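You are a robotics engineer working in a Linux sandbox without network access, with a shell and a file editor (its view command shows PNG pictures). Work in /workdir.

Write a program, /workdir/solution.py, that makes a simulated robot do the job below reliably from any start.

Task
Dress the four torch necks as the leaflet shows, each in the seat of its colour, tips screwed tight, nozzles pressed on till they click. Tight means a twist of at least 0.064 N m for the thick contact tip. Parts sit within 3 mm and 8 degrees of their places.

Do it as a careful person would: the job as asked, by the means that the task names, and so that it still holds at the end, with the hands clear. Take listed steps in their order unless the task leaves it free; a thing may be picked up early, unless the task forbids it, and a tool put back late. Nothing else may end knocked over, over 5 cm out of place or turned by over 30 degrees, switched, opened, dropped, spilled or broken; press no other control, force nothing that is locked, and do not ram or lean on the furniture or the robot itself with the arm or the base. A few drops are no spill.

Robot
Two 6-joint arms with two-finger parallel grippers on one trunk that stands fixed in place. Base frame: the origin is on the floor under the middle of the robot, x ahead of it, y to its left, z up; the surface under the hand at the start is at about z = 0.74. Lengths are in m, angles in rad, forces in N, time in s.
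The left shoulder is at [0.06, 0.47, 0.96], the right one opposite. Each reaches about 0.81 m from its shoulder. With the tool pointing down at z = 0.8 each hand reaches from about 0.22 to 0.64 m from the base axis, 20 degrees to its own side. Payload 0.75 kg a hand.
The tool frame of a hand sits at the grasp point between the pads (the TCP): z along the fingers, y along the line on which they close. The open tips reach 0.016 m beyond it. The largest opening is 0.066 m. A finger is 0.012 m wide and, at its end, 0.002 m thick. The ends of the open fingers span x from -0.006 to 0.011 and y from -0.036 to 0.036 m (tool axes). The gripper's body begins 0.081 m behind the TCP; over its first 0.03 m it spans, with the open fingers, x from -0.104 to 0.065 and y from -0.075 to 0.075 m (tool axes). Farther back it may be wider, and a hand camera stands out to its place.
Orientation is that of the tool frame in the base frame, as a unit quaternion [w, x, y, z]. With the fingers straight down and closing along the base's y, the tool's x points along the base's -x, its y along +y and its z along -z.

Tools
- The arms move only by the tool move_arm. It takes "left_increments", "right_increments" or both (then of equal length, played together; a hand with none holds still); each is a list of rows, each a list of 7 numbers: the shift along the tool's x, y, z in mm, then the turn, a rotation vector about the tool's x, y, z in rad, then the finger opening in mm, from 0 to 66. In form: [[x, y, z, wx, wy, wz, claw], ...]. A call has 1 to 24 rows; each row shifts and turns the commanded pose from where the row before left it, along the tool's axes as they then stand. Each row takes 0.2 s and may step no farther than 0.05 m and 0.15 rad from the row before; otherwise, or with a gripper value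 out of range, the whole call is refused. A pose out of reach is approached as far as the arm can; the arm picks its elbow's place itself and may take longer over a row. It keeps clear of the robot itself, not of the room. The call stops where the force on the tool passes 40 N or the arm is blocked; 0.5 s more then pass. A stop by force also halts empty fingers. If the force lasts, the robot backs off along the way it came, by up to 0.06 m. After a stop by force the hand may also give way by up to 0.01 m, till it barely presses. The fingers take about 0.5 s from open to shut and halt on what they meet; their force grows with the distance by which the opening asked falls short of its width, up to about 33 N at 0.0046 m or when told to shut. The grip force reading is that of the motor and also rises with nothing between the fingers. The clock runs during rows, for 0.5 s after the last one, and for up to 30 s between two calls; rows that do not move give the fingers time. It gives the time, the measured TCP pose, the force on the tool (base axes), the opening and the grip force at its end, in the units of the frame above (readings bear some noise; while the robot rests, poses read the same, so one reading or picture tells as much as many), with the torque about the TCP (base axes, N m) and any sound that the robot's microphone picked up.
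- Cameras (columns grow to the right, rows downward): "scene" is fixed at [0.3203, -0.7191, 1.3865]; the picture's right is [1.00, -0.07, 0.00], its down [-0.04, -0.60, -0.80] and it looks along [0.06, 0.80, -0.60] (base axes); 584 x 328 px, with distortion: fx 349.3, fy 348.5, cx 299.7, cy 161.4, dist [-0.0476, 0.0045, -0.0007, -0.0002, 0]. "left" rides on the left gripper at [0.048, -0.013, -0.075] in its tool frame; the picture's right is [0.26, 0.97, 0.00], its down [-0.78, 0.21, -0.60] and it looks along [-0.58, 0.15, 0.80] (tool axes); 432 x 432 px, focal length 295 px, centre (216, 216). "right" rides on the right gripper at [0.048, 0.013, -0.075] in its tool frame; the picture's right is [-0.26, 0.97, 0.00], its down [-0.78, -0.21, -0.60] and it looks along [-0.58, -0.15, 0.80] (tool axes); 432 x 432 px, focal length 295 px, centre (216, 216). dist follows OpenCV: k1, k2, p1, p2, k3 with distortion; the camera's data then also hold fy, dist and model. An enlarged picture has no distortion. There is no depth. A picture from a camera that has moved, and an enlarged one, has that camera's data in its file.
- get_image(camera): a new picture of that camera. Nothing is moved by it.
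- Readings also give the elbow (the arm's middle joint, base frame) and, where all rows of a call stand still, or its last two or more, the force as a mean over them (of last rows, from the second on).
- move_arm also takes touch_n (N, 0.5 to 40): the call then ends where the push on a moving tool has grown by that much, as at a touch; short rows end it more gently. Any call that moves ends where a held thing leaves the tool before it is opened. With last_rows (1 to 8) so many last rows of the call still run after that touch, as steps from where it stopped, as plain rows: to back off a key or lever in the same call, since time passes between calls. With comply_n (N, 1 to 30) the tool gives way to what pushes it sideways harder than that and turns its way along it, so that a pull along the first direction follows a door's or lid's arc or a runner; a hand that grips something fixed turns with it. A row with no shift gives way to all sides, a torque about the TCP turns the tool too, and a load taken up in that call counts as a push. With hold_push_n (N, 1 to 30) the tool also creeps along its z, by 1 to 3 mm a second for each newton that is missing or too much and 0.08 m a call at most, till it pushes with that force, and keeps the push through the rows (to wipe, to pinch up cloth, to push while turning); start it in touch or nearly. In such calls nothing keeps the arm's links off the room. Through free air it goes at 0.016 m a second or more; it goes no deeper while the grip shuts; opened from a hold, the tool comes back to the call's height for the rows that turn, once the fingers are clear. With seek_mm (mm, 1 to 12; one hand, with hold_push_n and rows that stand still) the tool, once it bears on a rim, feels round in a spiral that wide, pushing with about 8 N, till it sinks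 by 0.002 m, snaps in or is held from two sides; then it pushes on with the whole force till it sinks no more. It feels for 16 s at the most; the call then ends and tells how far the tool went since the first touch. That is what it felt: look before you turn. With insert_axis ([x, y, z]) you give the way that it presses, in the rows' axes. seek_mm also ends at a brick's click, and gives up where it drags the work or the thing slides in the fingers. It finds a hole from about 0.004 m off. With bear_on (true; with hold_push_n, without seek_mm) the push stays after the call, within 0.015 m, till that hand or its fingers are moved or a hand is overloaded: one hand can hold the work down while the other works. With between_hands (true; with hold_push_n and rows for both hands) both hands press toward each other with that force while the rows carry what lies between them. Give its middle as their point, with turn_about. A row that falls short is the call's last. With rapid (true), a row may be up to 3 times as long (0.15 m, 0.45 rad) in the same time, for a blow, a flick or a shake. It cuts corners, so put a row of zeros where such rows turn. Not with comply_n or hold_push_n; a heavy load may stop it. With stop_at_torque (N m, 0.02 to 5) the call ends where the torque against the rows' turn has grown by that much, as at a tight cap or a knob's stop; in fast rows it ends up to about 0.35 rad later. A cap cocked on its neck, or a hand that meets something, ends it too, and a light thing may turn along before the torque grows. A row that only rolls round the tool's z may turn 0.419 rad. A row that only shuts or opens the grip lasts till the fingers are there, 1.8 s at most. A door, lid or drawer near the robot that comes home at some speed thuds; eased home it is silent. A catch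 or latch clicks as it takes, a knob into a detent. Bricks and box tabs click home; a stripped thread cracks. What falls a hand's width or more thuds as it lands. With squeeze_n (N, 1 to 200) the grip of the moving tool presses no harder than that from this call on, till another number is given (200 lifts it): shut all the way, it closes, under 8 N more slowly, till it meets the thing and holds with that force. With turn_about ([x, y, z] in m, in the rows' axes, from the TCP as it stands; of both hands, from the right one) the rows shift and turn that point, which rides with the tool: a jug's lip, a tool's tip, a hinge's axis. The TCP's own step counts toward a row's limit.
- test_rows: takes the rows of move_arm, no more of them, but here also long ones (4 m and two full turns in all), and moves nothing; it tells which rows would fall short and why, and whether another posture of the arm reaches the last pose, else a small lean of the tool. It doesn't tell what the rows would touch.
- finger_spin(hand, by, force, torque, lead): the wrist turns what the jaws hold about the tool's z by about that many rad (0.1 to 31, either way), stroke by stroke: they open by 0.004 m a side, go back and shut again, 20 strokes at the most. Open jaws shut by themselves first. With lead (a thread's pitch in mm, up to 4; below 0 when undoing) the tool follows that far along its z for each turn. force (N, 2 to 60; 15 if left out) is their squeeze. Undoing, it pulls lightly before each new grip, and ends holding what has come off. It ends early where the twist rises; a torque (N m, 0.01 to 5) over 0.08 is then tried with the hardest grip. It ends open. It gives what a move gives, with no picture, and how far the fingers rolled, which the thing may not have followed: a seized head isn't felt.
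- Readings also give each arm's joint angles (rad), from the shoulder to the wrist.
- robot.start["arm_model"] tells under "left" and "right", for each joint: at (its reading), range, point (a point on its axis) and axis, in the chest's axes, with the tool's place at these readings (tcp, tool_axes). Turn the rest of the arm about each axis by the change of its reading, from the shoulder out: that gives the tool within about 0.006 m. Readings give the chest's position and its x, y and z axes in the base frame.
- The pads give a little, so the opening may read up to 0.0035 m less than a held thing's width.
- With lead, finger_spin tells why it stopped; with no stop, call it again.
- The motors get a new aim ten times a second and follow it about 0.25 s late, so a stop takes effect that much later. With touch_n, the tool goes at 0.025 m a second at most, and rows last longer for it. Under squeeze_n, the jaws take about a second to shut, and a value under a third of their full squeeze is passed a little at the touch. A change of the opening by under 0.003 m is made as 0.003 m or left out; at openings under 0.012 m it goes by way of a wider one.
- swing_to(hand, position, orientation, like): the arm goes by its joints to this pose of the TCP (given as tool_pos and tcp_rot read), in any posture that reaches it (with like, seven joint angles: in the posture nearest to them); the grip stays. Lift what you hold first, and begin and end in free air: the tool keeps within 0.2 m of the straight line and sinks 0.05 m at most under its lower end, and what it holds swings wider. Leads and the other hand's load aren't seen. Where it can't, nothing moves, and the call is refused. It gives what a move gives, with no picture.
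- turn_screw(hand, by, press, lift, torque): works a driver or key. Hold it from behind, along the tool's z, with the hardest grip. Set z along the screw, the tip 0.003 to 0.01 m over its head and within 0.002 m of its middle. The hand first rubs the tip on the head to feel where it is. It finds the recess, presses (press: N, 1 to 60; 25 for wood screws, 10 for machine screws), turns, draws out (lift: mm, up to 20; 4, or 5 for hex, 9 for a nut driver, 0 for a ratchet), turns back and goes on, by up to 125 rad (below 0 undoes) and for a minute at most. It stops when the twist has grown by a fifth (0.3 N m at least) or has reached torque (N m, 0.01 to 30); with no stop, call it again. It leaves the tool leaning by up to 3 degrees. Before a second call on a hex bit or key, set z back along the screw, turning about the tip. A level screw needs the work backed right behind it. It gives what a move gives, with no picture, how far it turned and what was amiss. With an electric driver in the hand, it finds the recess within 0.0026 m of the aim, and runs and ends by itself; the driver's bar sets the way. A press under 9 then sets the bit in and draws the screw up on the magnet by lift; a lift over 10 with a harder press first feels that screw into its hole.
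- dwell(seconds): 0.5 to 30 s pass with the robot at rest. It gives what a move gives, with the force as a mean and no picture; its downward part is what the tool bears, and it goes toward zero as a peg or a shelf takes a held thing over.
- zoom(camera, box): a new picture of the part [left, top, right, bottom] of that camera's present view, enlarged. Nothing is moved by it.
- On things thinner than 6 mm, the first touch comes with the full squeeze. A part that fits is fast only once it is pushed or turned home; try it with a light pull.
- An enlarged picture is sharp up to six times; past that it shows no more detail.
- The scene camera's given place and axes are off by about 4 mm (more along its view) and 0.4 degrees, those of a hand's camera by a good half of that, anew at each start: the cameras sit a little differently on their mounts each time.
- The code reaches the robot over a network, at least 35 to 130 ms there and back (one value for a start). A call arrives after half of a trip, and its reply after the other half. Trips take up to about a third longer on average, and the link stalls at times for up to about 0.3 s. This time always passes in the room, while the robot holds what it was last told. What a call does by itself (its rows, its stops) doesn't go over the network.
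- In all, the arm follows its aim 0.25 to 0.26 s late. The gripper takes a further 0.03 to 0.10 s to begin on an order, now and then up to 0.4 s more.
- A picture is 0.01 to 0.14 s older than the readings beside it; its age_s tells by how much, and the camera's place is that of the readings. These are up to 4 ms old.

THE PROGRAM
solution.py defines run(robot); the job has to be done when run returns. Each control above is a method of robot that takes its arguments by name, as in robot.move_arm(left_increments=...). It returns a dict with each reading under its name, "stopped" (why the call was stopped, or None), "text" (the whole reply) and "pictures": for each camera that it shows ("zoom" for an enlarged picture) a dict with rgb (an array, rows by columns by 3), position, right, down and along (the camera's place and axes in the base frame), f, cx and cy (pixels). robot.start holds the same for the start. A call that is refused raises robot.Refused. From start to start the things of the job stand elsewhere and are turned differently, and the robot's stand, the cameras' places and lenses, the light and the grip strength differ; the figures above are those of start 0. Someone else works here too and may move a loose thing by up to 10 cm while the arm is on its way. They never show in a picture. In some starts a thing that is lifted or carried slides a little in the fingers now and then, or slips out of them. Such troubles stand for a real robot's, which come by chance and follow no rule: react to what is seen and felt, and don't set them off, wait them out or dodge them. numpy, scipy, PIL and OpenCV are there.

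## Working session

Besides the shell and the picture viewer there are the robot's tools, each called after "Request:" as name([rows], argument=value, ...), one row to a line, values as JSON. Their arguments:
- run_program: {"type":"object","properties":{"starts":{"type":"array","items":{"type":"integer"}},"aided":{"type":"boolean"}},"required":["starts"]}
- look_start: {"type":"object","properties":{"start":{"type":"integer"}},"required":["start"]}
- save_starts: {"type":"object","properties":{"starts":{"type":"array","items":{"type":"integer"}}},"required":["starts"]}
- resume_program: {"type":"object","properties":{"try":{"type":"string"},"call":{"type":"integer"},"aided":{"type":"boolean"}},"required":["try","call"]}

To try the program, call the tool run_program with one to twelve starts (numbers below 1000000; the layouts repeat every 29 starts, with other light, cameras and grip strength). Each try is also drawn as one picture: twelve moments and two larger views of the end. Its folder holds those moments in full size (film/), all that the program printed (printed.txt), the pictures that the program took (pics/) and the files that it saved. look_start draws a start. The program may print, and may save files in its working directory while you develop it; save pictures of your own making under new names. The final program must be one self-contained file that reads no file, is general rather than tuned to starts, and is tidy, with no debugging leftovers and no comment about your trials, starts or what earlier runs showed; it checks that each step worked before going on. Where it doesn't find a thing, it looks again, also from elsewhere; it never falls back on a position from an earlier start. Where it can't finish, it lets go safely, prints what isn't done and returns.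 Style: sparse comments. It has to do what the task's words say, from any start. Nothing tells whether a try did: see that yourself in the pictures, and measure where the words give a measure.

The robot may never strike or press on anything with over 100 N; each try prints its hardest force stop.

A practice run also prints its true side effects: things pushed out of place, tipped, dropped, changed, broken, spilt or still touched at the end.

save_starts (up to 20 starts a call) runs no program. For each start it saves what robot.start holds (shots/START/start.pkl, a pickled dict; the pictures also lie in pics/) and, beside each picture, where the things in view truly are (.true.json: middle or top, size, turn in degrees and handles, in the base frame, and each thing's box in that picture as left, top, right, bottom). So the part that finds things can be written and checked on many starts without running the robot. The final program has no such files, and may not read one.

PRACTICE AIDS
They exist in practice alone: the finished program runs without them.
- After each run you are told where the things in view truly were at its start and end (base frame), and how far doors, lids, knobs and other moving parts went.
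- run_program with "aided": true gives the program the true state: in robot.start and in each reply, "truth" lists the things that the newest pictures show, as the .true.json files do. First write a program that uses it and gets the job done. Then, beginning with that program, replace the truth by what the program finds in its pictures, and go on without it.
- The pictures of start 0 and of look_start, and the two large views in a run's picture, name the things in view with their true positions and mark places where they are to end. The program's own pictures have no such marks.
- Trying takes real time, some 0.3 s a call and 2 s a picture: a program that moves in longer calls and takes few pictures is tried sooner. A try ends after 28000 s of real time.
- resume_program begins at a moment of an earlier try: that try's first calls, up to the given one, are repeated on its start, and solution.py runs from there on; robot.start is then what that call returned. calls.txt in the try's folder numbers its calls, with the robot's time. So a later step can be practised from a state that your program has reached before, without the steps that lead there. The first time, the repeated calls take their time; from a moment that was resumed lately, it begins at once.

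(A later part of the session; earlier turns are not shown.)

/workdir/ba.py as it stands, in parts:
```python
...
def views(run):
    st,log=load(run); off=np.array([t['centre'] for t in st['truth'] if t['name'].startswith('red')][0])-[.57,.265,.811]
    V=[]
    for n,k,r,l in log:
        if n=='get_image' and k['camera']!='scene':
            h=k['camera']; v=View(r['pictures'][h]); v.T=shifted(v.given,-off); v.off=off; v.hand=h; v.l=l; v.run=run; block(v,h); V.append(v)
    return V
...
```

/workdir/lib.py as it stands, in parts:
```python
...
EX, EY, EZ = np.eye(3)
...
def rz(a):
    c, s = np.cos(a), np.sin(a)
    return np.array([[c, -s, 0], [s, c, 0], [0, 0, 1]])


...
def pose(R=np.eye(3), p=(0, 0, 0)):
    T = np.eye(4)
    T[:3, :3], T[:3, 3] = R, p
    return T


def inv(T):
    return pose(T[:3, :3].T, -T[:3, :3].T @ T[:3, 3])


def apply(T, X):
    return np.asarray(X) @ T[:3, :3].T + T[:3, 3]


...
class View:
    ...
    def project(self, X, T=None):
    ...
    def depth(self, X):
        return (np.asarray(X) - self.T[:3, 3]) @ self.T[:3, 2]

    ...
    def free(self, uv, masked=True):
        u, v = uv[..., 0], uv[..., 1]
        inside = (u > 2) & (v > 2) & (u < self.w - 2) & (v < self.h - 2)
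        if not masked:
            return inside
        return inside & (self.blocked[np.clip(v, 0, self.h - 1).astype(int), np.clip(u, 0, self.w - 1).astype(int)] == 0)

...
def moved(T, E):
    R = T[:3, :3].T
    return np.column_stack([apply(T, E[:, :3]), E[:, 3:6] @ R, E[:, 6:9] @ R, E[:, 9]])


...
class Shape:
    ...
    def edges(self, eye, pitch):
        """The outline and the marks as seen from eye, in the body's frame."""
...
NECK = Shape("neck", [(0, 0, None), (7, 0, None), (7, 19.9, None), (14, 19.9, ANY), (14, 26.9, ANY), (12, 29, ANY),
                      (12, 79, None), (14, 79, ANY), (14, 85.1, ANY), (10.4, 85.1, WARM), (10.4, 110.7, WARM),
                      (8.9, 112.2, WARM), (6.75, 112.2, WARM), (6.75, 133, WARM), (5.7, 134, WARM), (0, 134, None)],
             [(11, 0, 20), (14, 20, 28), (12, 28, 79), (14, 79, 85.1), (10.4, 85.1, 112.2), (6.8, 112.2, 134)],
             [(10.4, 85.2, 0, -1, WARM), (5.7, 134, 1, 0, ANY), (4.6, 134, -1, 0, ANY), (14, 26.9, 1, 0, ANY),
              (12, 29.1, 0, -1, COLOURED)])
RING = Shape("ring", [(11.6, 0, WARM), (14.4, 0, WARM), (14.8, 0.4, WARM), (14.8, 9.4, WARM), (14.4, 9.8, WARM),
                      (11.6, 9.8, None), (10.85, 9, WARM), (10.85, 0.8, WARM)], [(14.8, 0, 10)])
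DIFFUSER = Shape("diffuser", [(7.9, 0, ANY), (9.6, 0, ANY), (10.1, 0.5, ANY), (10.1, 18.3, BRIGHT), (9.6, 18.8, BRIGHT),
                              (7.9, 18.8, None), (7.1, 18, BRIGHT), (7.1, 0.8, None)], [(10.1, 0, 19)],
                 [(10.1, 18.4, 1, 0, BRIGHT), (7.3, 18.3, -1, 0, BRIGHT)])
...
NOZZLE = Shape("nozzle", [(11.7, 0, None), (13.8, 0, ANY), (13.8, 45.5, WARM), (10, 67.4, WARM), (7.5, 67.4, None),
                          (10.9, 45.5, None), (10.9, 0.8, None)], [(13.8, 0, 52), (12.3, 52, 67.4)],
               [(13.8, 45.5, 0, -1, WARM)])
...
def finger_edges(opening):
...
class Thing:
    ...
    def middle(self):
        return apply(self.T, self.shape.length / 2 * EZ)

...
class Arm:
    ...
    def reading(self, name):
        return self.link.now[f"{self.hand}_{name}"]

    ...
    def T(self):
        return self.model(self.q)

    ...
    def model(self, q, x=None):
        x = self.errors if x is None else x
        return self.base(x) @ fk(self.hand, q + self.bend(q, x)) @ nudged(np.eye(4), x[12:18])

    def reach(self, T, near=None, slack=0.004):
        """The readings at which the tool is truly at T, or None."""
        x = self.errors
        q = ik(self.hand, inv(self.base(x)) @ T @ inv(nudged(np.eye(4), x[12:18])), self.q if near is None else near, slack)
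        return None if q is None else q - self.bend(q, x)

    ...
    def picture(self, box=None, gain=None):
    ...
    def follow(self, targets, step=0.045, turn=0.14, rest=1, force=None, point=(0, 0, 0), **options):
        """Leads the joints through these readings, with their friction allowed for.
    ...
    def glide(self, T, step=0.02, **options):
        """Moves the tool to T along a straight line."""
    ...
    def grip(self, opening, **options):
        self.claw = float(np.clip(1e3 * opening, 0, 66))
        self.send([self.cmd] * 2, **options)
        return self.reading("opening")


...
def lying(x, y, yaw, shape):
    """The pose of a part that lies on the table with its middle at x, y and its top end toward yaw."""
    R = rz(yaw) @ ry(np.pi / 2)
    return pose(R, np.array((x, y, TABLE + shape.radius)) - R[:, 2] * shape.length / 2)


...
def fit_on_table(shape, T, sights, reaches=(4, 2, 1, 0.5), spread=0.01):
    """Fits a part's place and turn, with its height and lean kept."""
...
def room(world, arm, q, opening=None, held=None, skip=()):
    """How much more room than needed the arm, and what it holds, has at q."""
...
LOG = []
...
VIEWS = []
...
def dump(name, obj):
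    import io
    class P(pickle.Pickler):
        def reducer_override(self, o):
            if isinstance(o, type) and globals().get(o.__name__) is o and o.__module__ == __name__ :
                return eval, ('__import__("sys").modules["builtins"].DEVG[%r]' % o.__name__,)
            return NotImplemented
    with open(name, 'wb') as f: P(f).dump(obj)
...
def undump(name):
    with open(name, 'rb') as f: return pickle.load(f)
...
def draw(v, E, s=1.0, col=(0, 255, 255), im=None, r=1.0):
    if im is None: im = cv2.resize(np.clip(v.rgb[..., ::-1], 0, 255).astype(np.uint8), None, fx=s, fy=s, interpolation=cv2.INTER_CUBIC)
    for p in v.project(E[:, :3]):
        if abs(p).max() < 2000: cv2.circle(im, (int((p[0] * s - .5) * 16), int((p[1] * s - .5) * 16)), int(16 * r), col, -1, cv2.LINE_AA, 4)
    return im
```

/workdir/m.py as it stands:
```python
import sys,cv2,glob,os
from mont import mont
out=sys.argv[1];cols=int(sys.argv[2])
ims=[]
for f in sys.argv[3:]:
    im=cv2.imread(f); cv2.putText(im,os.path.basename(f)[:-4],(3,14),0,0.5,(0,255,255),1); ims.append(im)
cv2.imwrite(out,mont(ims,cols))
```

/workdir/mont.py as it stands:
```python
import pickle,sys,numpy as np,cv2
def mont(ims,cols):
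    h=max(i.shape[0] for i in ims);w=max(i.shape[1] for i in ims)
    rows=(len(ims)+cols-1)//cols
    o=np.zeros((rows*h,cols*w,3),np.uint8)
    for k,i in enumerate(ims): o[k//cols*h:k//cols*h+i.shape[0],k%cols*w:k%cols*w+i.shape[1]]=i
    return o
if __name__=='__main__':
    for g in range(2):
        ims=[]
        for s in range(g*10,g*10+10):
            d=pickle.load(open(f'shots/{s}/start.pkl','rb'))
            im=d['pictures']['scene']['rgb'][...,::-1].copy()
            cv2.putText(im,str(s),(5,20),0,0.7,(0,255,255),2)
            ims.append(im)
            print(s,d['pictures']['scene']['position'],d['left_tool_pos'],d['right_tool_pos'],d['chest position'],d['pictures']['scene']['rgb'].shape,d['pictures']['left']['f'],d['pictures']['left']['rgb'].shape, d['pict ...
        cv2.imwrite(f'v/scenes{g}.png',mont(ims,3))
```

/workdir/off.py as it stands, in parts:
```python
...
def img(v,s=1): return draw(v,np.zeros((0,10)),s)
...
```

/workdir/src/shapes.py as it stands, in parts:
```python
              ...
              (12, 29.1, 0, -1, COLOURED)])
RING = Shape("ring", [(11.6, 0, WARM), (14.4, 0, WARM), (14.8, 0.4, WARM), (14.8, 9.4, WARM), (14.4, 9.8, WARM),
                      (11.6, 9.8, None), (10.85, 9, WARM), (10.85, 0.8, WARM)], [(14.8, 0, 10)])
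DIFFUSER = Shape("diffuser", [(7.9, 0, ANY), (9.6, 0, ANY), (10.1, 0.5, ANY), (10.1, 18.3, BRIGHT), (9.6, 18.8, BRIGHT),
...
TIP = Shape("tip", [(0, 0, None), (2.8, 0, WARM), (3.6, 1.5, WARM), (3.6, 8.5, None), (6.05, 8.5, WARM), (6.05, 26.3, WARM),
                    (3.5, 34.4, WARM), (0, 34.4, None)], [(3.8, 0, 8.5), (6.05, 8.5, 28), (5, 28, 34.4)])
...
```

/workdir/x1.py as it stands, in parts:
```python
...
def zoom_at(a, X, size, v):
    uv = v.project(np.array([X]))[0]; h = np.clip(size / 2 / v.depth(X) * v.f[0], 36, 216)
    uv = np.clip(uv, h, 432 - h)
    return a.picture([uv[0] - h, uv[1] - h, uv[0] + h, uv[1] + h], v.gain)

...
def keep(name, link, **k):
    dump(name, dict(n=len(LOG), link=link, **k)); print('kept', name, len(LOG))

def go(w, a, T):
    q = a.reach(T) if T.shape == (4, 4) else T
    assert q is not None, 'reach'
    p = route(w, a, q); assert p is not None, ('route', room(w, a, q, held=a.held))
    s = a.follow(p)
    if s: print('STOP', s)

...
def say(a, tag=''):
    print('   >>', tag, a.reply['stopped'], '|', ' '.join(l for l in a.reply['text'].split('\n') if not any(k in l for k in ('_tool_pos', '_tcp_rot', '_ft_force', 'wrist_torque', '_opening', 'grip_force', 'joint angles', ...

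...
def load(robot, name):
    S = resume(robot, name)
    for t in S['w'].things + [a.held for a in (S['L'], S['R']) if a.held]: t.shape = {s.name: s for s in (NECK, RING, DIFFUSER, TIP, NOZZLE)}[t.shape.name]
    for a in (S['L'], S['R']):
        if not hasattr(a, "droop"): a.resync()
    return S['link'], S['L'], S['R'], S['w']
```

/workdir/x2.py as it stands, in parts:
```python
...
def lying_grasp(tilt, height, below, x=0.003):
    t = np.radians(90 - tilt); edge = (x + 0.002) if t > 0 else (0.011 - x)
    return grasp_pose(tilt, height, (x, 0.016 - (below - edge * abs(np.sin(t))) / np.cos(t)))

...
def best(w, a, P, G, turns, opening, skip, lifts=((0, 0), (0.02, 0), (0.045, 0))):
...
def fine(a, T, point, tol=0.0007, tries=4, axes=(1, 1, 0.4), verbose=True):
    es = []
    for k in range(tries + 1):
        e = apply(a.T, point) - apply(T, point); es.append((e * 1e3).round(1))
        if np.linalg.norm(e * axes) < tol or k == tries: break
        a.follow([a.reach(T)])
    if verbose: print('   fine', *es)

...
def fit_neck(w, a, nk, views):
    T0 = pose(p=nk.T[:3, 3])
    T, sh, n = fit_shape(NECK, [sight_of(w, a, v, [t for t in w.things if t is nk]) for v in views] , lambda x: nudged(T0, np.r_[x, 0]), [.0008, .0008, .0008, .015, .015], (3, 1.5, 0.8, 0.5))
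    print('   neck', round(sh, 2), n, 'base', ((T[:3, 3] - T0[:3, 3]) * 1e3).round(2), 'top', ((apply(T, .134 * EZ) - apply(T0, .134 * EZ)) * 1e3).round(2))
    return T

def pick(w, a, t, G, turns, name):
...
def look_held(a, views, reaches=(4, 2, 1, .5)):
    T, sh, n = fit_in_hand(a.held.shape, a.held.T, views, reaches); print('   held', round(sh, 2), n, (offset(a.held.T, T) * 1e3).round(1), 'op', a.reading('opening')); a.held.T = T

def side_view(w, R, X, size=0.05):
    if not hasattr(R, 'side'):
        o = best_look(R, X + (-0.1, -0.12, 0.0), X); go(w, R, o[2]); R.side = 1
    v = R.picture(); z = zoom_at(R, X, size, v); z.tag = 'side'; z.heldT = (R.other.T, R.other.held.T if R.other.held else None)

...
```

Request:
resume_program(try="012_start0", call=170)

```text
start 0: the program ran to its end; ended at 320 s after 64 calls; force stops 0; side effects: none; picture: runs/017_start0/film.png
truly, at the start (base frame, m): white torch neck middle [0.5, 0.265, 0.811], turned -70.0 degrees; insulator ring middle [0.629, 0.141, 0.745], turned 88.0 degrees; gas diffuser middle [0.594, -0.113, 0.749], turned -132.0 degrees; blue torch neck middle [0.36, 0.265, 0.811], turned -125.0 degrees; insulator ring middle [0.316, -0.09, 0.745], turned -31.0 degrees; gas diffuser middle [0.351, 0.038, 0.749], turned -39.0 degrees; red torch neck middle [0.57, 0.265, 0.811], turned -30.0 degrees; insulator ring middle [0.355, -0.016, 0.745], turned -119.0 degrees; gas diffuser middle [0.455, 0.087, 0.749], turned -87.0 degrees; green torch neck middle [0.43, 0.265, 0.811], turned -90.0 degrees; insulator ring middle [0.408, 0.147, 0.745], turned -70.0 degrees; gas diffuser middle [0.643, -0.193, 0.749], turned 53.0 degrees; thick contact tip middle [0.647, -0.102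, 0.746], turned -142.0 degrees; wide gas nozzle middle [0.537, -0.258, 0.754], turned -117.0 degrees; thick contact tip middle [0.291, -0.023, 0.746], turned -13.0 degrees; wide gas nozzle middle [0.338, -0.29, 0.754], turned 27.0 degrees
truly, at the end (base frame, m): white torch neck middle [0.5, 0.265, 0.811], turned -70.0 degrees; insulator ring middle [0.629, 0.141, 0.745], turned 88.0 degrees; gas diffuser middle [0.594, -0.113, 0.749], turned -132.0 degrees; blue torch neck middle [0.525, 0.056, 0.819], turned -90.0 degrees; insulator ring middle [0.316, -0.09, 0.745], turned -31.0 degrees; gas diffuser middle [0.351, 0.038, 0.749], turned -39.0 degrees; red torch neck middle [0.57, 0.265, 0.811], turned -30.0 degrees; insulator ring middle [0.355, -0.016, 0.745], turned -119.0 degrees; gas diffuser middle [0.525, 0.056, 0.873], turned -83.0 degrees; green torch neck middle [0.43, 0.265, 0.811], turned -90.0 degrees; insulator ring middle [0.525, 0.056, 0.842], turned -27.0 degrees; gas diffuser middle [0.643, -0.193, 0.749], turned 53.0 degrees; thick contact tip middle [0.647, -0.102, 0.746], turned -142.0 degrees; wide gas nozzle middle [0.537, -0.258, 0.754], turned -117.0 degrees; thick contact tip middle [0.291, -0.023, 0.746], turned -13.0 degrees; wide gas nozzle middle [0.338, -0.29, 0.754], turned 27.0 degrees
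3] F [-0.1, 0.0, 2.3] 0.0281
   >>  None | left joints allow a turn about the tool's z of: [2.967, -2.967]
ring to 0.116 f 3 t 288 #82 [ -0.6   0.4 112.4] tilt [ 0.4 -0.1] F [-2.0, 1.7, 1.8] 0.0281
   >>  None | left joints allow a turn about the tool's z of: [2.967, -2.967]
ring to 0.106 f 0 t 289 #83 [  1.6  -1.5 112.2] tilt [-0.2  0.6] F [-0.8, 0.2, 5.2] 0.0281
   >>  None | left joints allow a turn about the tool's z of: [2.967, -2.967]
ring to 0.106 f 3 t 290 #84 [ -1.3   1.1 100.3] tilt [ 0.5 -0.3] F [-0.2, -1.0, 2.1] 0.0281
   >>  None | left joints allow a turn about the tool's z of: [2.967, -2.967]
ring to 0.0855 f 0 t 291 #85 [ 0.3 -0.3 86.8] tilt [ 0.2 -0.1] F [0.0, 0.8, 3.9] 0.0281
   >>  None | left joints allow a turn about the tool's z of: [2.967, -2.967]
ring to 0.0855 f 3 t 292 #86 [ 0.3 -0.8 86.8] tilt [-0.1  0.2] F [3.8, -3.3, 2.1] 0.0281
diffuser seen 0.8 222 [ 0.2 -0.1  0.   0.   0.  -0. ]
   fine [-0.3  0.9 -0.4]
 l #97 t 301.1 [-71.7  67.8 765. ] err [-0.29  0.84 -0.36  0.36  0.03  0.24] F [-3.7, 3.4, 2.9] op 0.0338 0.0
gripped l #98 t 302.3 [-70.9  67.6 765.6] err [0.51 0.64 0.24 0.44 0.04 0.38] F [-3.6, 4.8, 1.7] op 0.0186 33.1
   >>  None | left_mean force: [-3.54, 4.34, 1.95] right_mean force: [-1.9, -1.94, 2.16] left joints allow a turn about the tool's z of: [4.363, -1.571]
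   held 0.64 165 [-0.1 -0.1 -1.1  1.3 29.2 -0.8] op 0.0186
diffuser over t 308 #102 [  1.2  -0.8 142.7] tilt [-0.4  0. ] F [0.9, -1.2, 2.0] 0.0186
   held 0.62 270 [  0.1  -0.1   0.   18.6  -6.2 -11.4] op 0.0186
   neck 0.67 253 base [ 0.66  0.18 -0.12] top [-0.54  0.4  -0.13]
   fine [ 2.1  3.2 -1. ] [-0.2 -1.3 -0. ] [-0.  -0.7 -1.2] [-0.4 -0.2 -1.4] [-0.7 -0.1 -0.8]
diffuser hover t 313 #109 [ -0.8  -0.1 136.2] tilt [-0.  0.] F [6.2, -5.8, -2.3] 0.0186
   >>  None | left joints allow a turn about the tool's z of: [3.142, -2.967]
diffuser to 0.129 f 0 t 314 #112 [  0.   -0.5 132.2] tilt [-0.2  0.2] F [-0.6, -0.3, 1.7] 0.0186
   >>  None | left joints allow a turn about the tool's z of: [3.142, -2.967]
diffuser to 0.129 f 3 t 315 #113 [ -2.6   2.  122.3] tilt [ 0.7 -0.6] F [-3.0, 3.2, 1.8] 0.0186
   >>  None | left joints allow a turn about the tool's z of: [3.142, -2.967]
diffuser to 0.1125 f 0 t 316 #114 [ -0.2  -0.8 116.6] tilt [-0.   0.3] F [-0.1, -0.3, 2.4] 0.0186
   >>  None | left joints allow a turn about the tool's z of: [2.967, -2.967]
diffuser to 0.1125 f 3 t 317 #115 [ -0.2  -0.6 114.5] tilt [-0.2  0.4] F [-0.3, -0.7, 7.6] 0.0186
kept s2.pkl 121
```

```bash
cd /workdir; grep -v '>>' runs/017_start0/printed.txt | head -16; sed -i "s/'_elbow', 'chest', 'clock:'/'_elbow', 'chest', 'clock:', 'joints allow', 'mean force'/" x1.py; cat > t11.py <<'E'
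exec(open('off.py').read())
V=undump(sys.argv[1]); ims=[]
sel=[int(x) for x in sys.argv[3:]] or range(len(V))
for i in sel:
    v=V[i]; im=cv2.resize(img(v),(300,300),interpolation=cv2.INTER_AREA); cv2.putText(im,'%d #%d %s'%(i,v.call,v.hand[0]),(3,14),0,0.5,(0,255,255),1); ims.append(im)
cv2.imwrite('v/a.png',mont(ims,int(sys.argv[2])))
E
python t11.py runs/017_start0/views.pkl 5; tail -3 runs/017_start0/calls.txt
```

```text
ring seen 0.99 164 [0.5 0.1 0.  0.  0.  0. ]
   fine [1.9 0.5 0.8] [-0.  -0.4  0.4]
 l #64 t 268.1 [-116.6  128.4  761.7] err [-0.01 -0.38  0.38 -0.02  0.02 -0.21] F [-2.4, 2.9, 0.9] op 0.0452 0.0
gripped l #65 t 269.2 [-116.4  128.1  761.4] err [ 0.17 -0.62  0.08  0.15 -0.03 -0.45] F [-3.4, 3.2, 2.0] op 0.0281 32.8
   held 0.61 133 [ 1.2 -0.6 -1.6 11.2 15.  -6.6] op 0.0281
ring over t 275 #69 [  0.   -2.5 143.1] tilt [-0.2  0.2] F [0.3, 0.0, 1.4] 0.0281
   held 0.92 266 [ -0.2   0.6   1.3 -17.6 -15.3  10.3] op 0.0281
   neck 0.84 244 base [ 0.5  -0.63 -0.22] top [-0.37 -0.16 -0.23]
   fine [ 0.7  1.1 -0.6] [1.4 0.9 0.2] [ 0.8  0.  -0.4] [-0.9 -0.4 -1.8] [-0.9  0.  -0.1]
ring hover t 280 #76 [ -0.9   0.  136.9] tilt [ 0.2 -0.4] F [-0.6, 0.2, -2.7] 0.0281
ring to 0.116 f 0 t 287 #81 [  0.5   0.  117.2] tilt [-0.   0.3] F [-0.1, 0.0, 2.3] 0.0281
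ring to 0.116 f 3 t 288 #82 [ -0.6   0.4 112.4] tilt [ 0.4 -0.1] F [-2.0, 1.7, 1.8] 0.0281
ring to 0.106 f 0 t 289 #83 [  1.6  -1.5 112.2] tilt [-0.2  0.6] F [-0.8, 0.2, 5.2] 0.0281
ring to 0.106 f 3 t 290 #84 [ -1.3   1.1 100.3] tilt [ 0.5 -0.3] F [-0.2, -1.0, 2.1] 0.0281
ring to 0.0855 f 0 t 291 #85 [ 0.3 -0.3 86.8] tilt [ 0.2 -0.1] F [0.0, 0.8, 3.9] 0.0281
ring to 0.0855 f 3 t 292 #86 [ 0.3 -0.8 86.8] tilt [-0.1  0.2] F [3.8, -3.3, 2.1] 0.0281
232 320.2 s get_image
233 320.3 s get_image
234 320.4 s zoom
```

View /workdir/v/a.png

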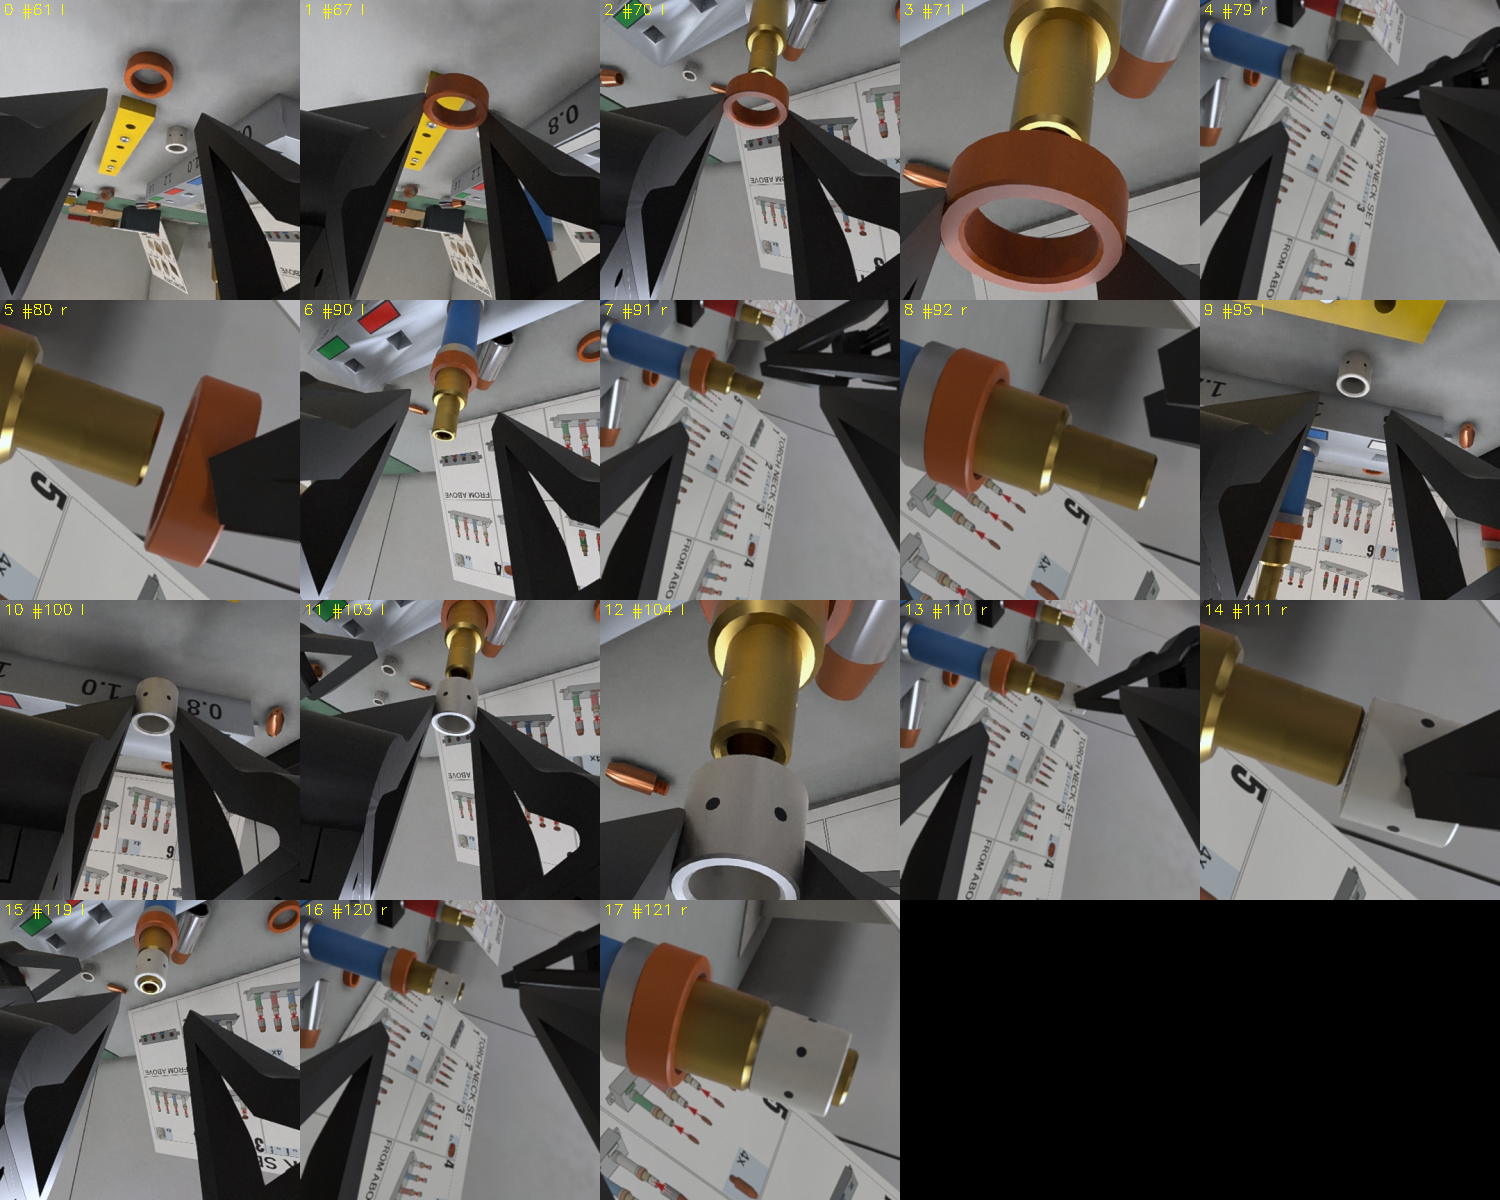

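```bash
cd /workdir; cat > t12.py <<'E'
exec(open('off.py').read()); exec(open('x1.py').read()); exec(open('x2.py').read())
V=undump('runs/017_start0/views.pkl'); S=undump('runs/017_start0/s2.pkl'); L,R,w=S['L'],S['R'],S['w']
nk=[t for t in w.things if t.colour=='blue'][0]
ims=[]
for own,side,sh in ((3,5,RING),(12,14,DIFFUSER)):
    z=V[side]; Tl,Th=z.heldT; o=V[own]
    def E(v,T,s): return moved(T,s.edges(apply(inv(T),v.T[:3,3]),0.001))
    ims.append(draw(o,np.vstack([E(o,L.model(o.q)@Th,sh),E(o,nk.T,NECK)]),1.4,r=.8))
    ims.append(draw(z,np.vstack([E(z,Tl@Th,sh),E(z,nk.T,NECK),moved(Tl,finger_edges(0.0281 if sh is RING else .0186))]),1.4,r=.8))
cv2.imwrite('v/a.png',mont(ims,2))
E
python t12.py
```

```text
(no output)
```

View /workdir/v/a.png

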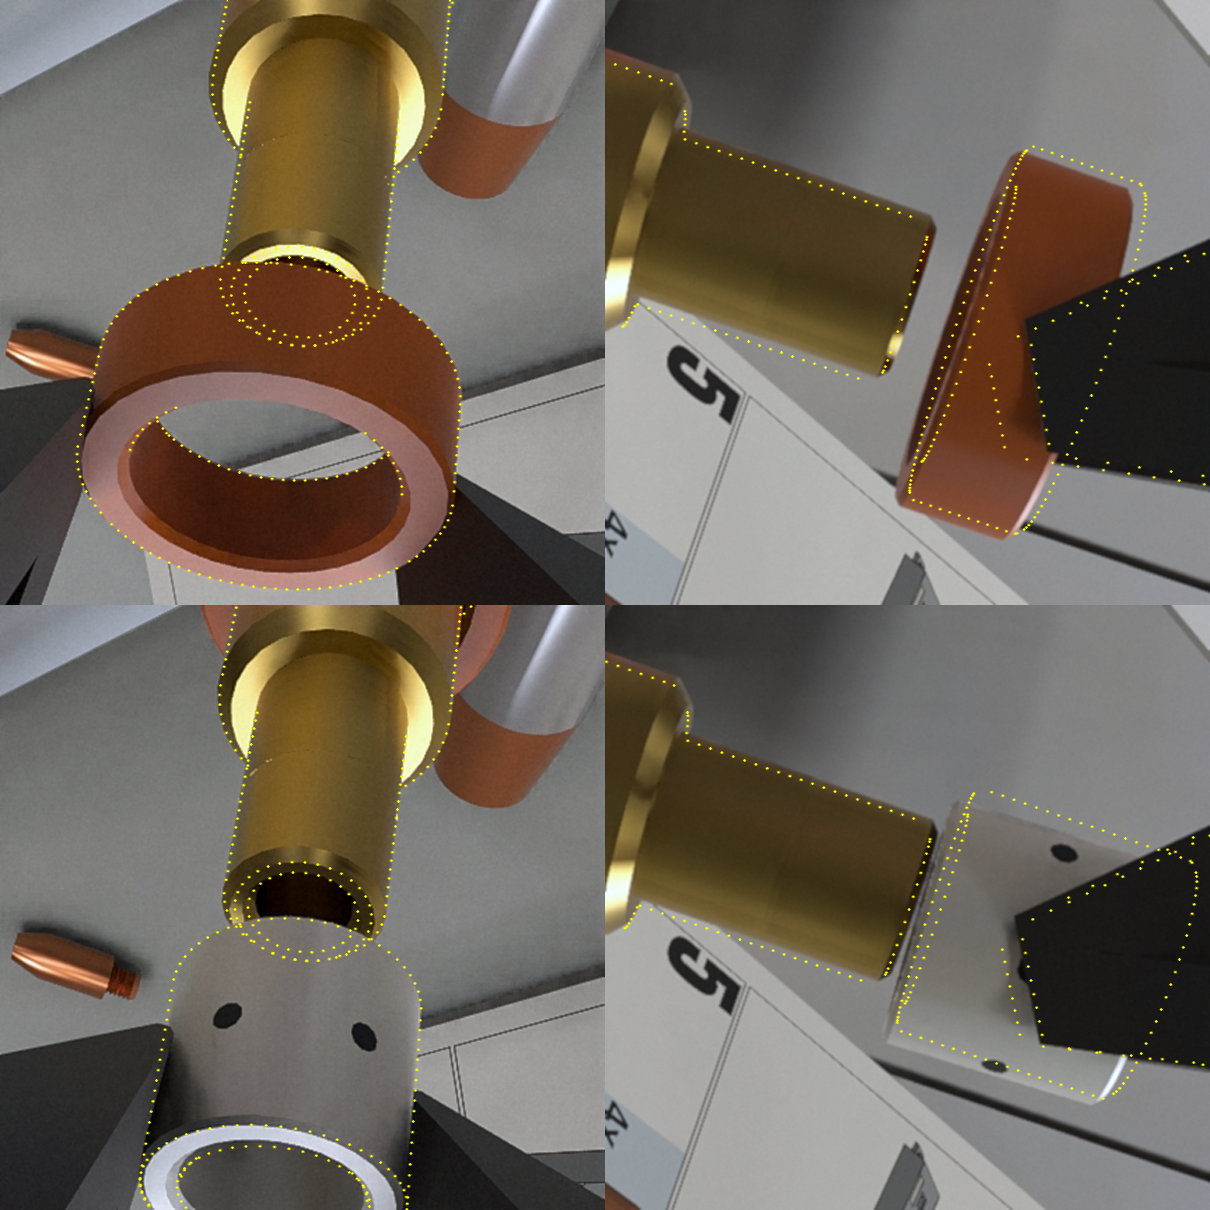

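```bash
cd /workdir; sed -i 's/RING = Shape("ring", \[(11.6, 0, WARM), (14.4, 0, WARM), (14.8, 0.4, WARM), (14.8, 9.4, WARM), (14.4, 9.8, WARM),/RING = Shape("ring", [(11.75, 0, WARM), (14.6, 0, WARM), (15, 0.4, WARM), (15, 9.6, WARM), (14.6, 10, WARM),/; s/(11.6, 9.8, None), (10.85, 9, WARM), (10.85, 0.8, WARM)\], \[(14.8, 0, 10)\])/(11.75, 10, None), (11, 9.2, WARM), (11, 0.8, WARM)], [(15, 0, 10)])/' src/shapes.py
cat > e13.py <<'E'
def arc(w, a, nk, G, h, op, skip):
    turns = np.arange(-np.pi, np.pi, 0.05); ok = []
    for t in turns:
        q = a.reach(nk.T @ pose(rz(t), h * EZ) @ G, np.array([0, .3, 1.5, 0, .6, 0]), 0.008)
        ok.append(q is not None and room(w, a, q, op, skip=skip) > 0.003)
    return turns[np.array(ok)]

def run(robot):
    link, L, R, w = load(robot, '/workdir/runs/017_start0/s2.pkl'); R.other = L
    nk = [t for t in w.things if t.colour == 'blue'][0]
    near = lambda sh, p: min([t for t in w.things if t.shape is sh], key=lambda t: np.linalg.norm(t.middle[:2] - p))
    stack = [t for t in w.things if np.linalg.norm(t.middle[:2] - nk.middle[:2]) < 0.01]
    try:
        t = near(TIP, (-0.234, -0.043)); print(t.T)
        G = lying_grasp(65, 0.019, 0.0045); print(inv(G))
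        ts = [x for x in np.arange(0, 6.28, np.pi / 2) if (t.T @ pose(rz(x)) @ G)[2, 2] < -0.5]
        v = pick(w, L, t, G, ts, 'tip'); zoom_at(L, apply(L.T @ t.T, 0.015 * EZ), 0.05, v)
        keep('s3.pkl', link, L=L, R=R, w=w)
        G = inv(t.T); ts = arc(w, L, nk, G, 0.133, 0.03, stack); print('arc', np.degrees(ts))
        az = ts.max() - 0.1
        at = lambda h, az: nk.T @ pose(rz(az), h * EZ) @ inv(t.T)
        def where(tag):
            W = inv(nk.T) @ L.T @ t.T; print(tag, 't %.0f #%d' % (link.now['clock'], len(LOG)), (W[:3, 3] * 1e3).round(1), 'tilt', np.degrees(W[:2, 2]).round(1), 'F', L.reading('ft_force'), L.reading('wrist_torque'), L.reading('opening')); return W[2, 3]
        go(w, L, at(0.16, az)); L.glide(at(0.141, az)); where('over')
        v = L.picture(); z = zoom_at(L, apply(nk.T, 0.14 * EZ), 0.06, v); look_held(L, [v, z], (2, 1, .5)); nk.T = fit_neck(w, L, nk, [v, z])
        L.glide(at(0.137, az)); fine(L, at(0.137, az), t.T[:3, 3]); where('hover'); side_view(w, R, apply(nk.T, 0.14 * EZ))
        keep('s4.pkl', link, L=L, R=R, w=w, az=az)
        for f in (0, 2, 4):
            L.glide(at(0.131, az), force=-f * EZ, point=t.T[:3, 3]); say(L); h = where('down %g' % f); side_view(w, R, apply(nk.T, 0.14 * EZ))
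        keep('s5.pkl', link, L=L, R=R, w=w, az=az)
        a0 = az
        for k in range(3):
            a1 = max(ts.min() + 0.1, az - 0.7); q = L.q; qs = []
            for x in np.linspace(az, a1, 7)[1:]: q = L.reach(at(h, x), q); qs.append(q)
            L.follow(qs, force=-2.5 * EZ, point=t.T[:3, 3]); say(L); h = where('turned %.2f' % a1); az = a1; side_view(w, R, apply(nk.T, 0.14 * EZ))
        keep('s6.pkl', link, L=L, R=R, w=w, az=az)
        L.glide(at(h, az), force=0 * EZ); L.grip(0.026); where('open'); side_view(w, R, apply(nk.T, 0.14 * EZ)); L.picture()
    finally:
        dump('views.pkl', VIEWS)
E
./mk x1.py x2.py e13.py
```

```text
(no output)
```

Request:
resume_program(try="017_start0", call=234)

```text
start 0: the program crashed; ended at 320 s after 0 calls; force stops 0; side effects: none; picture: runs/018_start0/film.png
truly, at the start (base frame, m): white torch neck middle [0.5, 0.265, 0.811], turned -70.0 degrees; insulator ring middle [0.629, 0.141, 0.745], turned 88.0 degrees; gas diffuser middle [0.594, -0.113, 0.749], turned -132.0 degrees; blue torch neck middle [0.36, 0.265, 0.811], turned -125.0 degrees; insulator ring middle [0.316, -0.09, 0.745], turned -31.0 degrees; gas diffuser middle [0.351, 0.038, 0.749], turned -39.0 degrees; red torch neck middle [0.57, 0.265, 0.811], turned -30.0 degrees; insulator ring middle [0.355, -0.016, 0.745], turned -119.0 degrees; gas diffuser middle [0.455, 0.087, 0.749], turned -87.0 degrees; green torch neck middle [0.43, 0.265, 0.811], turned -90.0 degrees; insulator ring middle [0.408, 0.147, 0.745], turned -70.0 degrees; gas diffuser middle [0.643, -0.193, 0.749], turned 53.0 degrees; thick contact tip middle [0.647, -0.102, 0.746], turned -142.0 degrees; wide gas nozzle middle [0.537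, -0.258, 0.754], turned -117.0 degrees; thick contact tip middle [0.291, -0.023, 0.746], turned -13.0 degrees; wide gas nozzle middle [0.338, -0.29, 0.754], turned 27.0 degrees
truly, at the end (base frame, m): white torch neck middle [0.5, 0.265, 0.811], turned -70.0 degrees; insulator ring middle [0.629, 0.141, 0.745], turned 88.0 degrees; gas diffuser middle [0.594, -0.113, 0.749], turned -132.0 degrees; blue torch neck middle [0.525, 0.056, 0.819], turned -90.0 degrees; insulator ring middle [0.316, -0.09, 0.745], turned -31.0 degrees; gas diffuser middle [0.351, 0.038, 0.749], turned -39.0 degrees; red torch neck middle [0.57, 0.265, 0.811], turned -30.0 degrees; insulator ring middle [0.355, -0.016, 0.745], turned -119.0 degrees; gas diffuser middle [0.525, 0.056, 0.873], turned -83.0 degrees; green torch neck middle [0.43, 0.265, 0.811], turned -90.0 degrees; insulator ring middle [0.525, 0.056, 0.842], turned -27.0 degrees; gas diffuser middle [0.643, -0.193, 0.749], turned 53.0 degrees; thick contact tip middle [0.647, -0.102, 0.746], turned -142.0 degrees; wide gas nozzle middle [0.537, -0.258, 0.754], turned -117.0 degrees; thick contact tip middle [0.291, -0.023, 0.746], turned -13.0 degrees; wide gas nozzle middle [0.338, -0.29, 0.754], turned 27.0 degrees
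[[ 0.      0.225   0.9744 -0.2508]
 [-0.      0.9744 -0.225  -0.0391]
 [-1.      0.      0.      0.746 ]
 [ 0.      0.      0.      1.    ]]
[[-0.4226  0.     -0.9063  0.0202]
 [ 0.      1.      0.      0.    ]
 [ 0.9063  0.     -0.4226  0.0214]
 [ 0.      0.      0.      1.    ]]
Traceback (most recent call last):
  File "solution.py", line 1195, in run
    v = pick(w, L, t, G, ts, 'tip'); zoom_at(L, apply(L.T @ t.T, 0.015 * EZ), 0.05, v)
  File "solution.py", line 1144, in pick
    o = best(w, a, t.T, G, turns, op, [t]); assert o, 'no pick'
                                                   ^
AssertionError: no pick
```

```bash
cd /workdir; cat > t13.py <<'E'
exec(open('off.py').read()); exec(open('x1.py').read()); exec(open('x2.py').read())
S=undump('runs/017_start0/s2.pkl'); L,R,w=S['L'],S['R'],S['w']; V=undump('runs/010_start0/views.pkl')
for t in w.things:
    if t.shape.name in('tip','nozzle'):
        sh={'tip':TIP,'nozzle':NOZZLE}[t.shape.name]; t.shape=sh
        vs=[v for v in V[:24] if v.free(v.project(t.middle[None]))[0] and v.depth(t.middle)>0]
        out=[]
        for fl in (0,np.pi):
            T=lying(*t.middle[:2],np.arctan2(t.T[1,2],t.T[0,2])+fl,sh)
            if vs: out.append(fit_on_table(sh,T,[(v,v.T,None) for v in vs[:3]])[1:])
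        print(sh.name,t.middle,np.degrees(np.arctan2(t.T[1,2],t.T[0,2])).round(),len(vs),out)
        for tilt in (60,70,80,90):
            G=lying_grasp(tilt,0.019 if sh is TIP else .033,0.0045 if sh is TIP else .008); ts=[x for x in np.arange(0, 6.28, np.pi / 2) if (t.T @ pose(rz(x)) @ G)[2, 2] < -0.5]
            print('   ',tilt,[ (o and round(o[0],2)) for o in [best(w,a,t.T,G,ts,2*sh.radius+.014,[t]) for a in (L,R)]],end='')
        print()
E
python t13.py
```

```text
tip [ 0.122 -0.122  0.746] -142.0 16 [(np.float64(0.6434108527131783), np.int64(129)), (np.float64(0.552), np.int64(125))]
    60 [None, np.float64(0.11)]    70 [None, None]    80 [None, None]    90 [None, None]
nozzle [ 0.012  -0.278   0.7538] -117.0 4 [(np.float64(0.2791411042944785), np.int64(326)), (np.float64(0.706060606060606), np.int64(330))]
    60 [None, np.float64(1.64)]    70 [None, np.float64(1.71)]    80 [None, np.float64(1.78)]    90 [None, np.float64(1.8)]
tip [-0.234 -0.043  0.746] -13.0 8 [(np.float64(0.6538461538461539), np.int64(156)), (np.float64(0.44155844155844154), np.int64(154))]
    60 [None, np.float64(0.63)]    70 [None, np.float64(0.89)]    80 [np.float64(0.52), np.float64(1.1)]    90 [np.float64(0.86), np.float64(1.19)]
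nozzle [-0.187  -0.31    0.7538] 27.0 3 [(np.float64(0.2608695652173913), np.int64(253)), (np.float64(0.5542168674698795), np.int64(249))]
    60 [None, np.float64(1.79)]    70 [None, np.float64(1.85)]    80 [None, np.float64(1.9)]    90 [None, np.float64(1.96)]
```

```bash
cd /workdir; sed -i 's/lying_grasp(65, 0.019, 0.0045); print(inv(G))/lying_grasp(80, 0.019, 0.0045)/; s/; print(t.T)//; s/print(.arc., np.degrees(ts))/print("arc", np.degrees(ts).round())/' e13.py; ./mk x1.py x2.py e13.py
```

```text
(no output)
```

Request:
resume_program(try="017_start0", call=234)

```text
start 0: the program ran to its end; ended at 352 s after 42 calls; force stops 0; side effects: tn neck1 is still touched; picture: runs/019_start0/film.png
truly, at the start (base frame, m): white torch neck middle [0.5, 0.265, 0.811], turned -70.0 degrees; insulator ring middle [0.629, 0.141, 0.745], turned 88.0 degrees; gas diffuser middle [0.594, -0.113, 0.749], turned -132.0 degrees; blue torch neck middle [0.36, 0.265, 0.811], turned -125.0 degrees; insulator ring middle [0.316, -0.09, 0.745], turned -31.0 degrees; gas diffuser middle [0.351, 0.038, 0.749], turned -39.0 degrees; red torch neck middle [0.57, 0.265, 0.811], turned -30.0 degrees; insulator ring middle [0.355, -0.016, 0.745], turned -119.0 degrees; gas diffuser middle [0.455, 0.087, 0.749], turned -87.0 degrees; green torch neck middle [0.43, 0.265, 0.811], turned -90.0 degrees; insulator ring middle [0.408, 0.147, 0.745], turned -70.0 degrees; gas diffuser middle [0.643, -0.193, 0.749], turned 53.0 degrees; thick contact tip middle [0.647, -0.102, 0.746], turned -142.0 degrees; wide gas nozzle middle [0.537, -0.258, 0.754], turned -117.0 degrees; thick contact tip middle [0.291, -0.023, 0.746], turned -13.0 degrees; wide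 gas nozzle middle [0.338, -0.29, 0.754], turned 27.0 degrees
truly, at the end (base frame, m): white torch neck middle [0.5, 0.265, 0.811], turned -70.0 degrees; insulator ring middle [0.629, 0.141, 0.745], turned 88.0 degrees; gas diffuser middle [0.594, -0.113, 0.749], turned -132.0 degrees; blue torch neck middle [0.528, 0.058, 0.82], turned -90.0 degrees; insulator ring middle [0.316, -0.09, 0.745], turned -31.0 degrees; red torch neck middle [0.57, 0.265, 0.811], turned -30.0 degrees; gas diffuser middle [0.53, 0.061, 0.874], turned -83.0 degrees; insulator ring middle [0.529, 0.059, 0.843], turned -27.0 degrees; gas diffuser middle [0.643, -0.193, 0.749], turned 53.0 degrees; thick contact tip middle [0.647, -0.102, 0.746], turned -142.0 degrees; wide gas nozzle middle [0.537, -0.258, 0.754], turned -117.0 degrees; thick contact tip middle [0.291, -0.023, 0.746], turned -13.0 degrees; wide gas nozzle middle [0.338, -0.29, 0.754], turned 27.0 degrees; thick contact tip middle [0.504, 0.194, 0.746], turned -148.0 degrees; wide gas nozzle middle [0.427, -0.247, 0.754], turned -103.0 degrees; thick contact tip middle [0.342, -0.154, 0.746], turned 17.0 degrees
tip seen 0 0 [0. 0. 0. 0. 0. 0.]
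   fine [48.4  7.2 29.8] [46.2  8.3 27. ] [46.3  6.5 27.3]
 l #128 t 328.8 [-181.6  -37.4  785.1] err [45.71  7.17 27.45 -2.71 -3.1   4.81] F [4.2, -6.5, 0.4] op 0.0258 0.1
gripped l #129 t 329.9 [-181.7  -36.7  785.4] err [45.61  7.87 27.73 -2.59 -2.99  4.8 ] F [0.0, 0.1, 2.0] op 0.0 25.8
   >>  None | stops so far: 2
   held 0.25 44 [ -1.3  -1.5   2.6   3.2   2.  -18.5] op 0.0
kept s3.pkl 132
arc [-111. -108. -106. -103. -100.  -97.  -94.  -91.  -88.  -85.  -83.  -80.  -77.  -74.  -71.  -68.  -65.  -63.  -60.  -57.  -54.  -51.  -48.  -45.  -42.  -40.  -37.  -34.
  -31.  -28.  -25.  -22.  -20.  -17.  -14.  -11.   -8.   -5.   -2.    0.    3.    6.    9.   12.   15.   18.   21.   23.   26.   29.]
over t 336 #134 [ -0.2   0.1 140.6] tilt [ 0.2 -0.1] F [-4.2, 8.0, 3.3] [0.0, 0.08, -0.06] 0.0
   held 0 88 [0. 0. 0. 0. 0. 0.] op 0.0
   neck 0.82 38 base [-0.03  0.16  0.57] top [-0.82  0.71  0.56]
   fine [-0.8 -0.5 -1.6] [-0.4 -0.2  1.2]
hover t 338 #138 [ -0.4  -0.2 138.2] tilt [-0.2  0.2] F [-5.3, 6.9, 2.3] [0.07, -0.05, -0.04] 0.0
kept s4.pkl 140
   >>  None | stops so far: 2
down 0 t 340 #141 [  0.3   0.7 129. ] tilt [ 0.2 -0.2] F [0.4, -1.3, 2.1] [0.01, 0.08, 0.06] 0.0
   >>  None | stops so far: 2
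down 2 t 341 #144 [  0.1  -0.1 128. ] tilt [ 0.4 -0.1] F [4.0, -6.4, -1.9] [0.04, -0.11, 0.05] 0.0
   >>  None | stops so far: 2
down 4 t 342 #147 [ -0.1   0.6 128.5] tilt [ 0.3 -0.2] F [-1.8, 4.6, -1.4] [-0.07, 0.0, -0.1] 0.0
kept s5.pkl 149
   >>  None | stops so far: 2
turned -0.29 t 344 #150 [ -1.3   3.6 123.8] tilt [ 0.8 -0.4] F [2.2, -5.1, -3.1] [0.04, -0.06, 0.06] 0.0
   >>  None | left hand out of reach, approached as far as the arm can: row 4 (row 4: joint 6 at its end (1 is at the shoulder); short by 0.006 m and 0.122 rad) stops so far: 2
turned -0.99 t 345 #153 [ -3.6   0.5 123. ] tilt [ 0.4 -1. ] F [3.7, -4.2, -1.6] [0.01, -0.11, 0.03] 0.0
   >>  None | left hand out of reach, approached as far as the arm can: row 1 (row 1: joint 6 at its end (1 is at the shoulder); short by 0.003 m and 0.105 rad) stops so far: 2
turned -1.69 t 346 #156 [ -3.9   0.7 122.8] tilt [ 0.7 -1.2] F [1.8, -1.8, -1.7] [-0.11, -0.01, 0.01] 0.0
kept s6.pkl 158
open t 352 #160 [-12.9  -8.5 121.1] tilt [ 0.1 -2. ] F [-0.7, -4.6, -3.5] [0.01, -0.09, -0.04] 0.0255
```

```bash
cd /workdir; head -5 runs/019_start0/printed.txt | cut -c1-400; ls runs/019_start0/film; python t11.py runs/019_start0/views.pkl 3 0 1 3; cp v/a.png v/b.png;  python m.py v/a.png 2 $(ls runs/019_start0/film/*.png | sed -n '2p;3p;5p;11p'); python - <<'E'
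exec(open('/workdir/off.py').read())
V=undump('runs/019_start0/views.pkl')
for v in V:
    if v.hand=='left': print(v.call,np.degrees(v.q).round())
V=undump('runs/017_start0/views.pkl')
for v in V:
    if v.hand=='left': print(v.call,np.degrees(v.q).round())
E
```

```text
tip seen 0 0 [0. 0. 0. 0. 0. 0.]
   fine [48.4  7.2 29.8] [46.2  8.3 27. ] [46.3  6.5 27.3]
 l #128 t 328.8 [-181.6  -37.4  785.1] err [45.71  7.17 27.45 -2.71 -3.1   4.81] F [4.2, -6.5, 0.4] op 0.0258 0.1
gripped l #129 t 329.9 [-181.7  -36.7  785.4] err [45.61  7.87 27.73 -2.59 -2.99  4.8 ] F [0.0, 0.1, 2.0] op 0.0 25.8
   >>  None | stops so far: 2
00_320s.png
01_320s.png
02_320s.png
03_338s.png
04_338s.png
05_338s.png
06_338s.png
07_338s.png
08_338s.png
09_352s.png
10_352s.png
11_352s.png
124 [-56.  57.  41.  -4.  85. -53.]
131 [-58.  56.  45.  -5.  84. -53.]
132 [-58.  56.  45.  -5.  84. -53.]
135 [ -62.   61.   50.   84.   83. -114.]
136 [ -62.   61.   50.   84.   83. -114.]
163 [ -46.   36.  105.  169.   41. -175.]
61 [-31.  29. 109. -47.  34.  89.]
67 [-33.  31. 105. -43.  35.  82.]
70 [-42.  39.  65.  -0.  46.  -1.]
71 [-42.  39.  65.  -0.  46.  -1.]
90 [-41.  35.  75.  -2.  41.   1.]
95 [-54.  38.  91.  41.  37. -83.]
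100 [-52.  40.  86.  36.  41. -77.]
103 [-41.  38.  67.  -0.  44.  -1.]
104 [-41.  38.  67.  -0.  44.  -1.]
119 [-42.  32.  75.   2.  42.  -3.]
```

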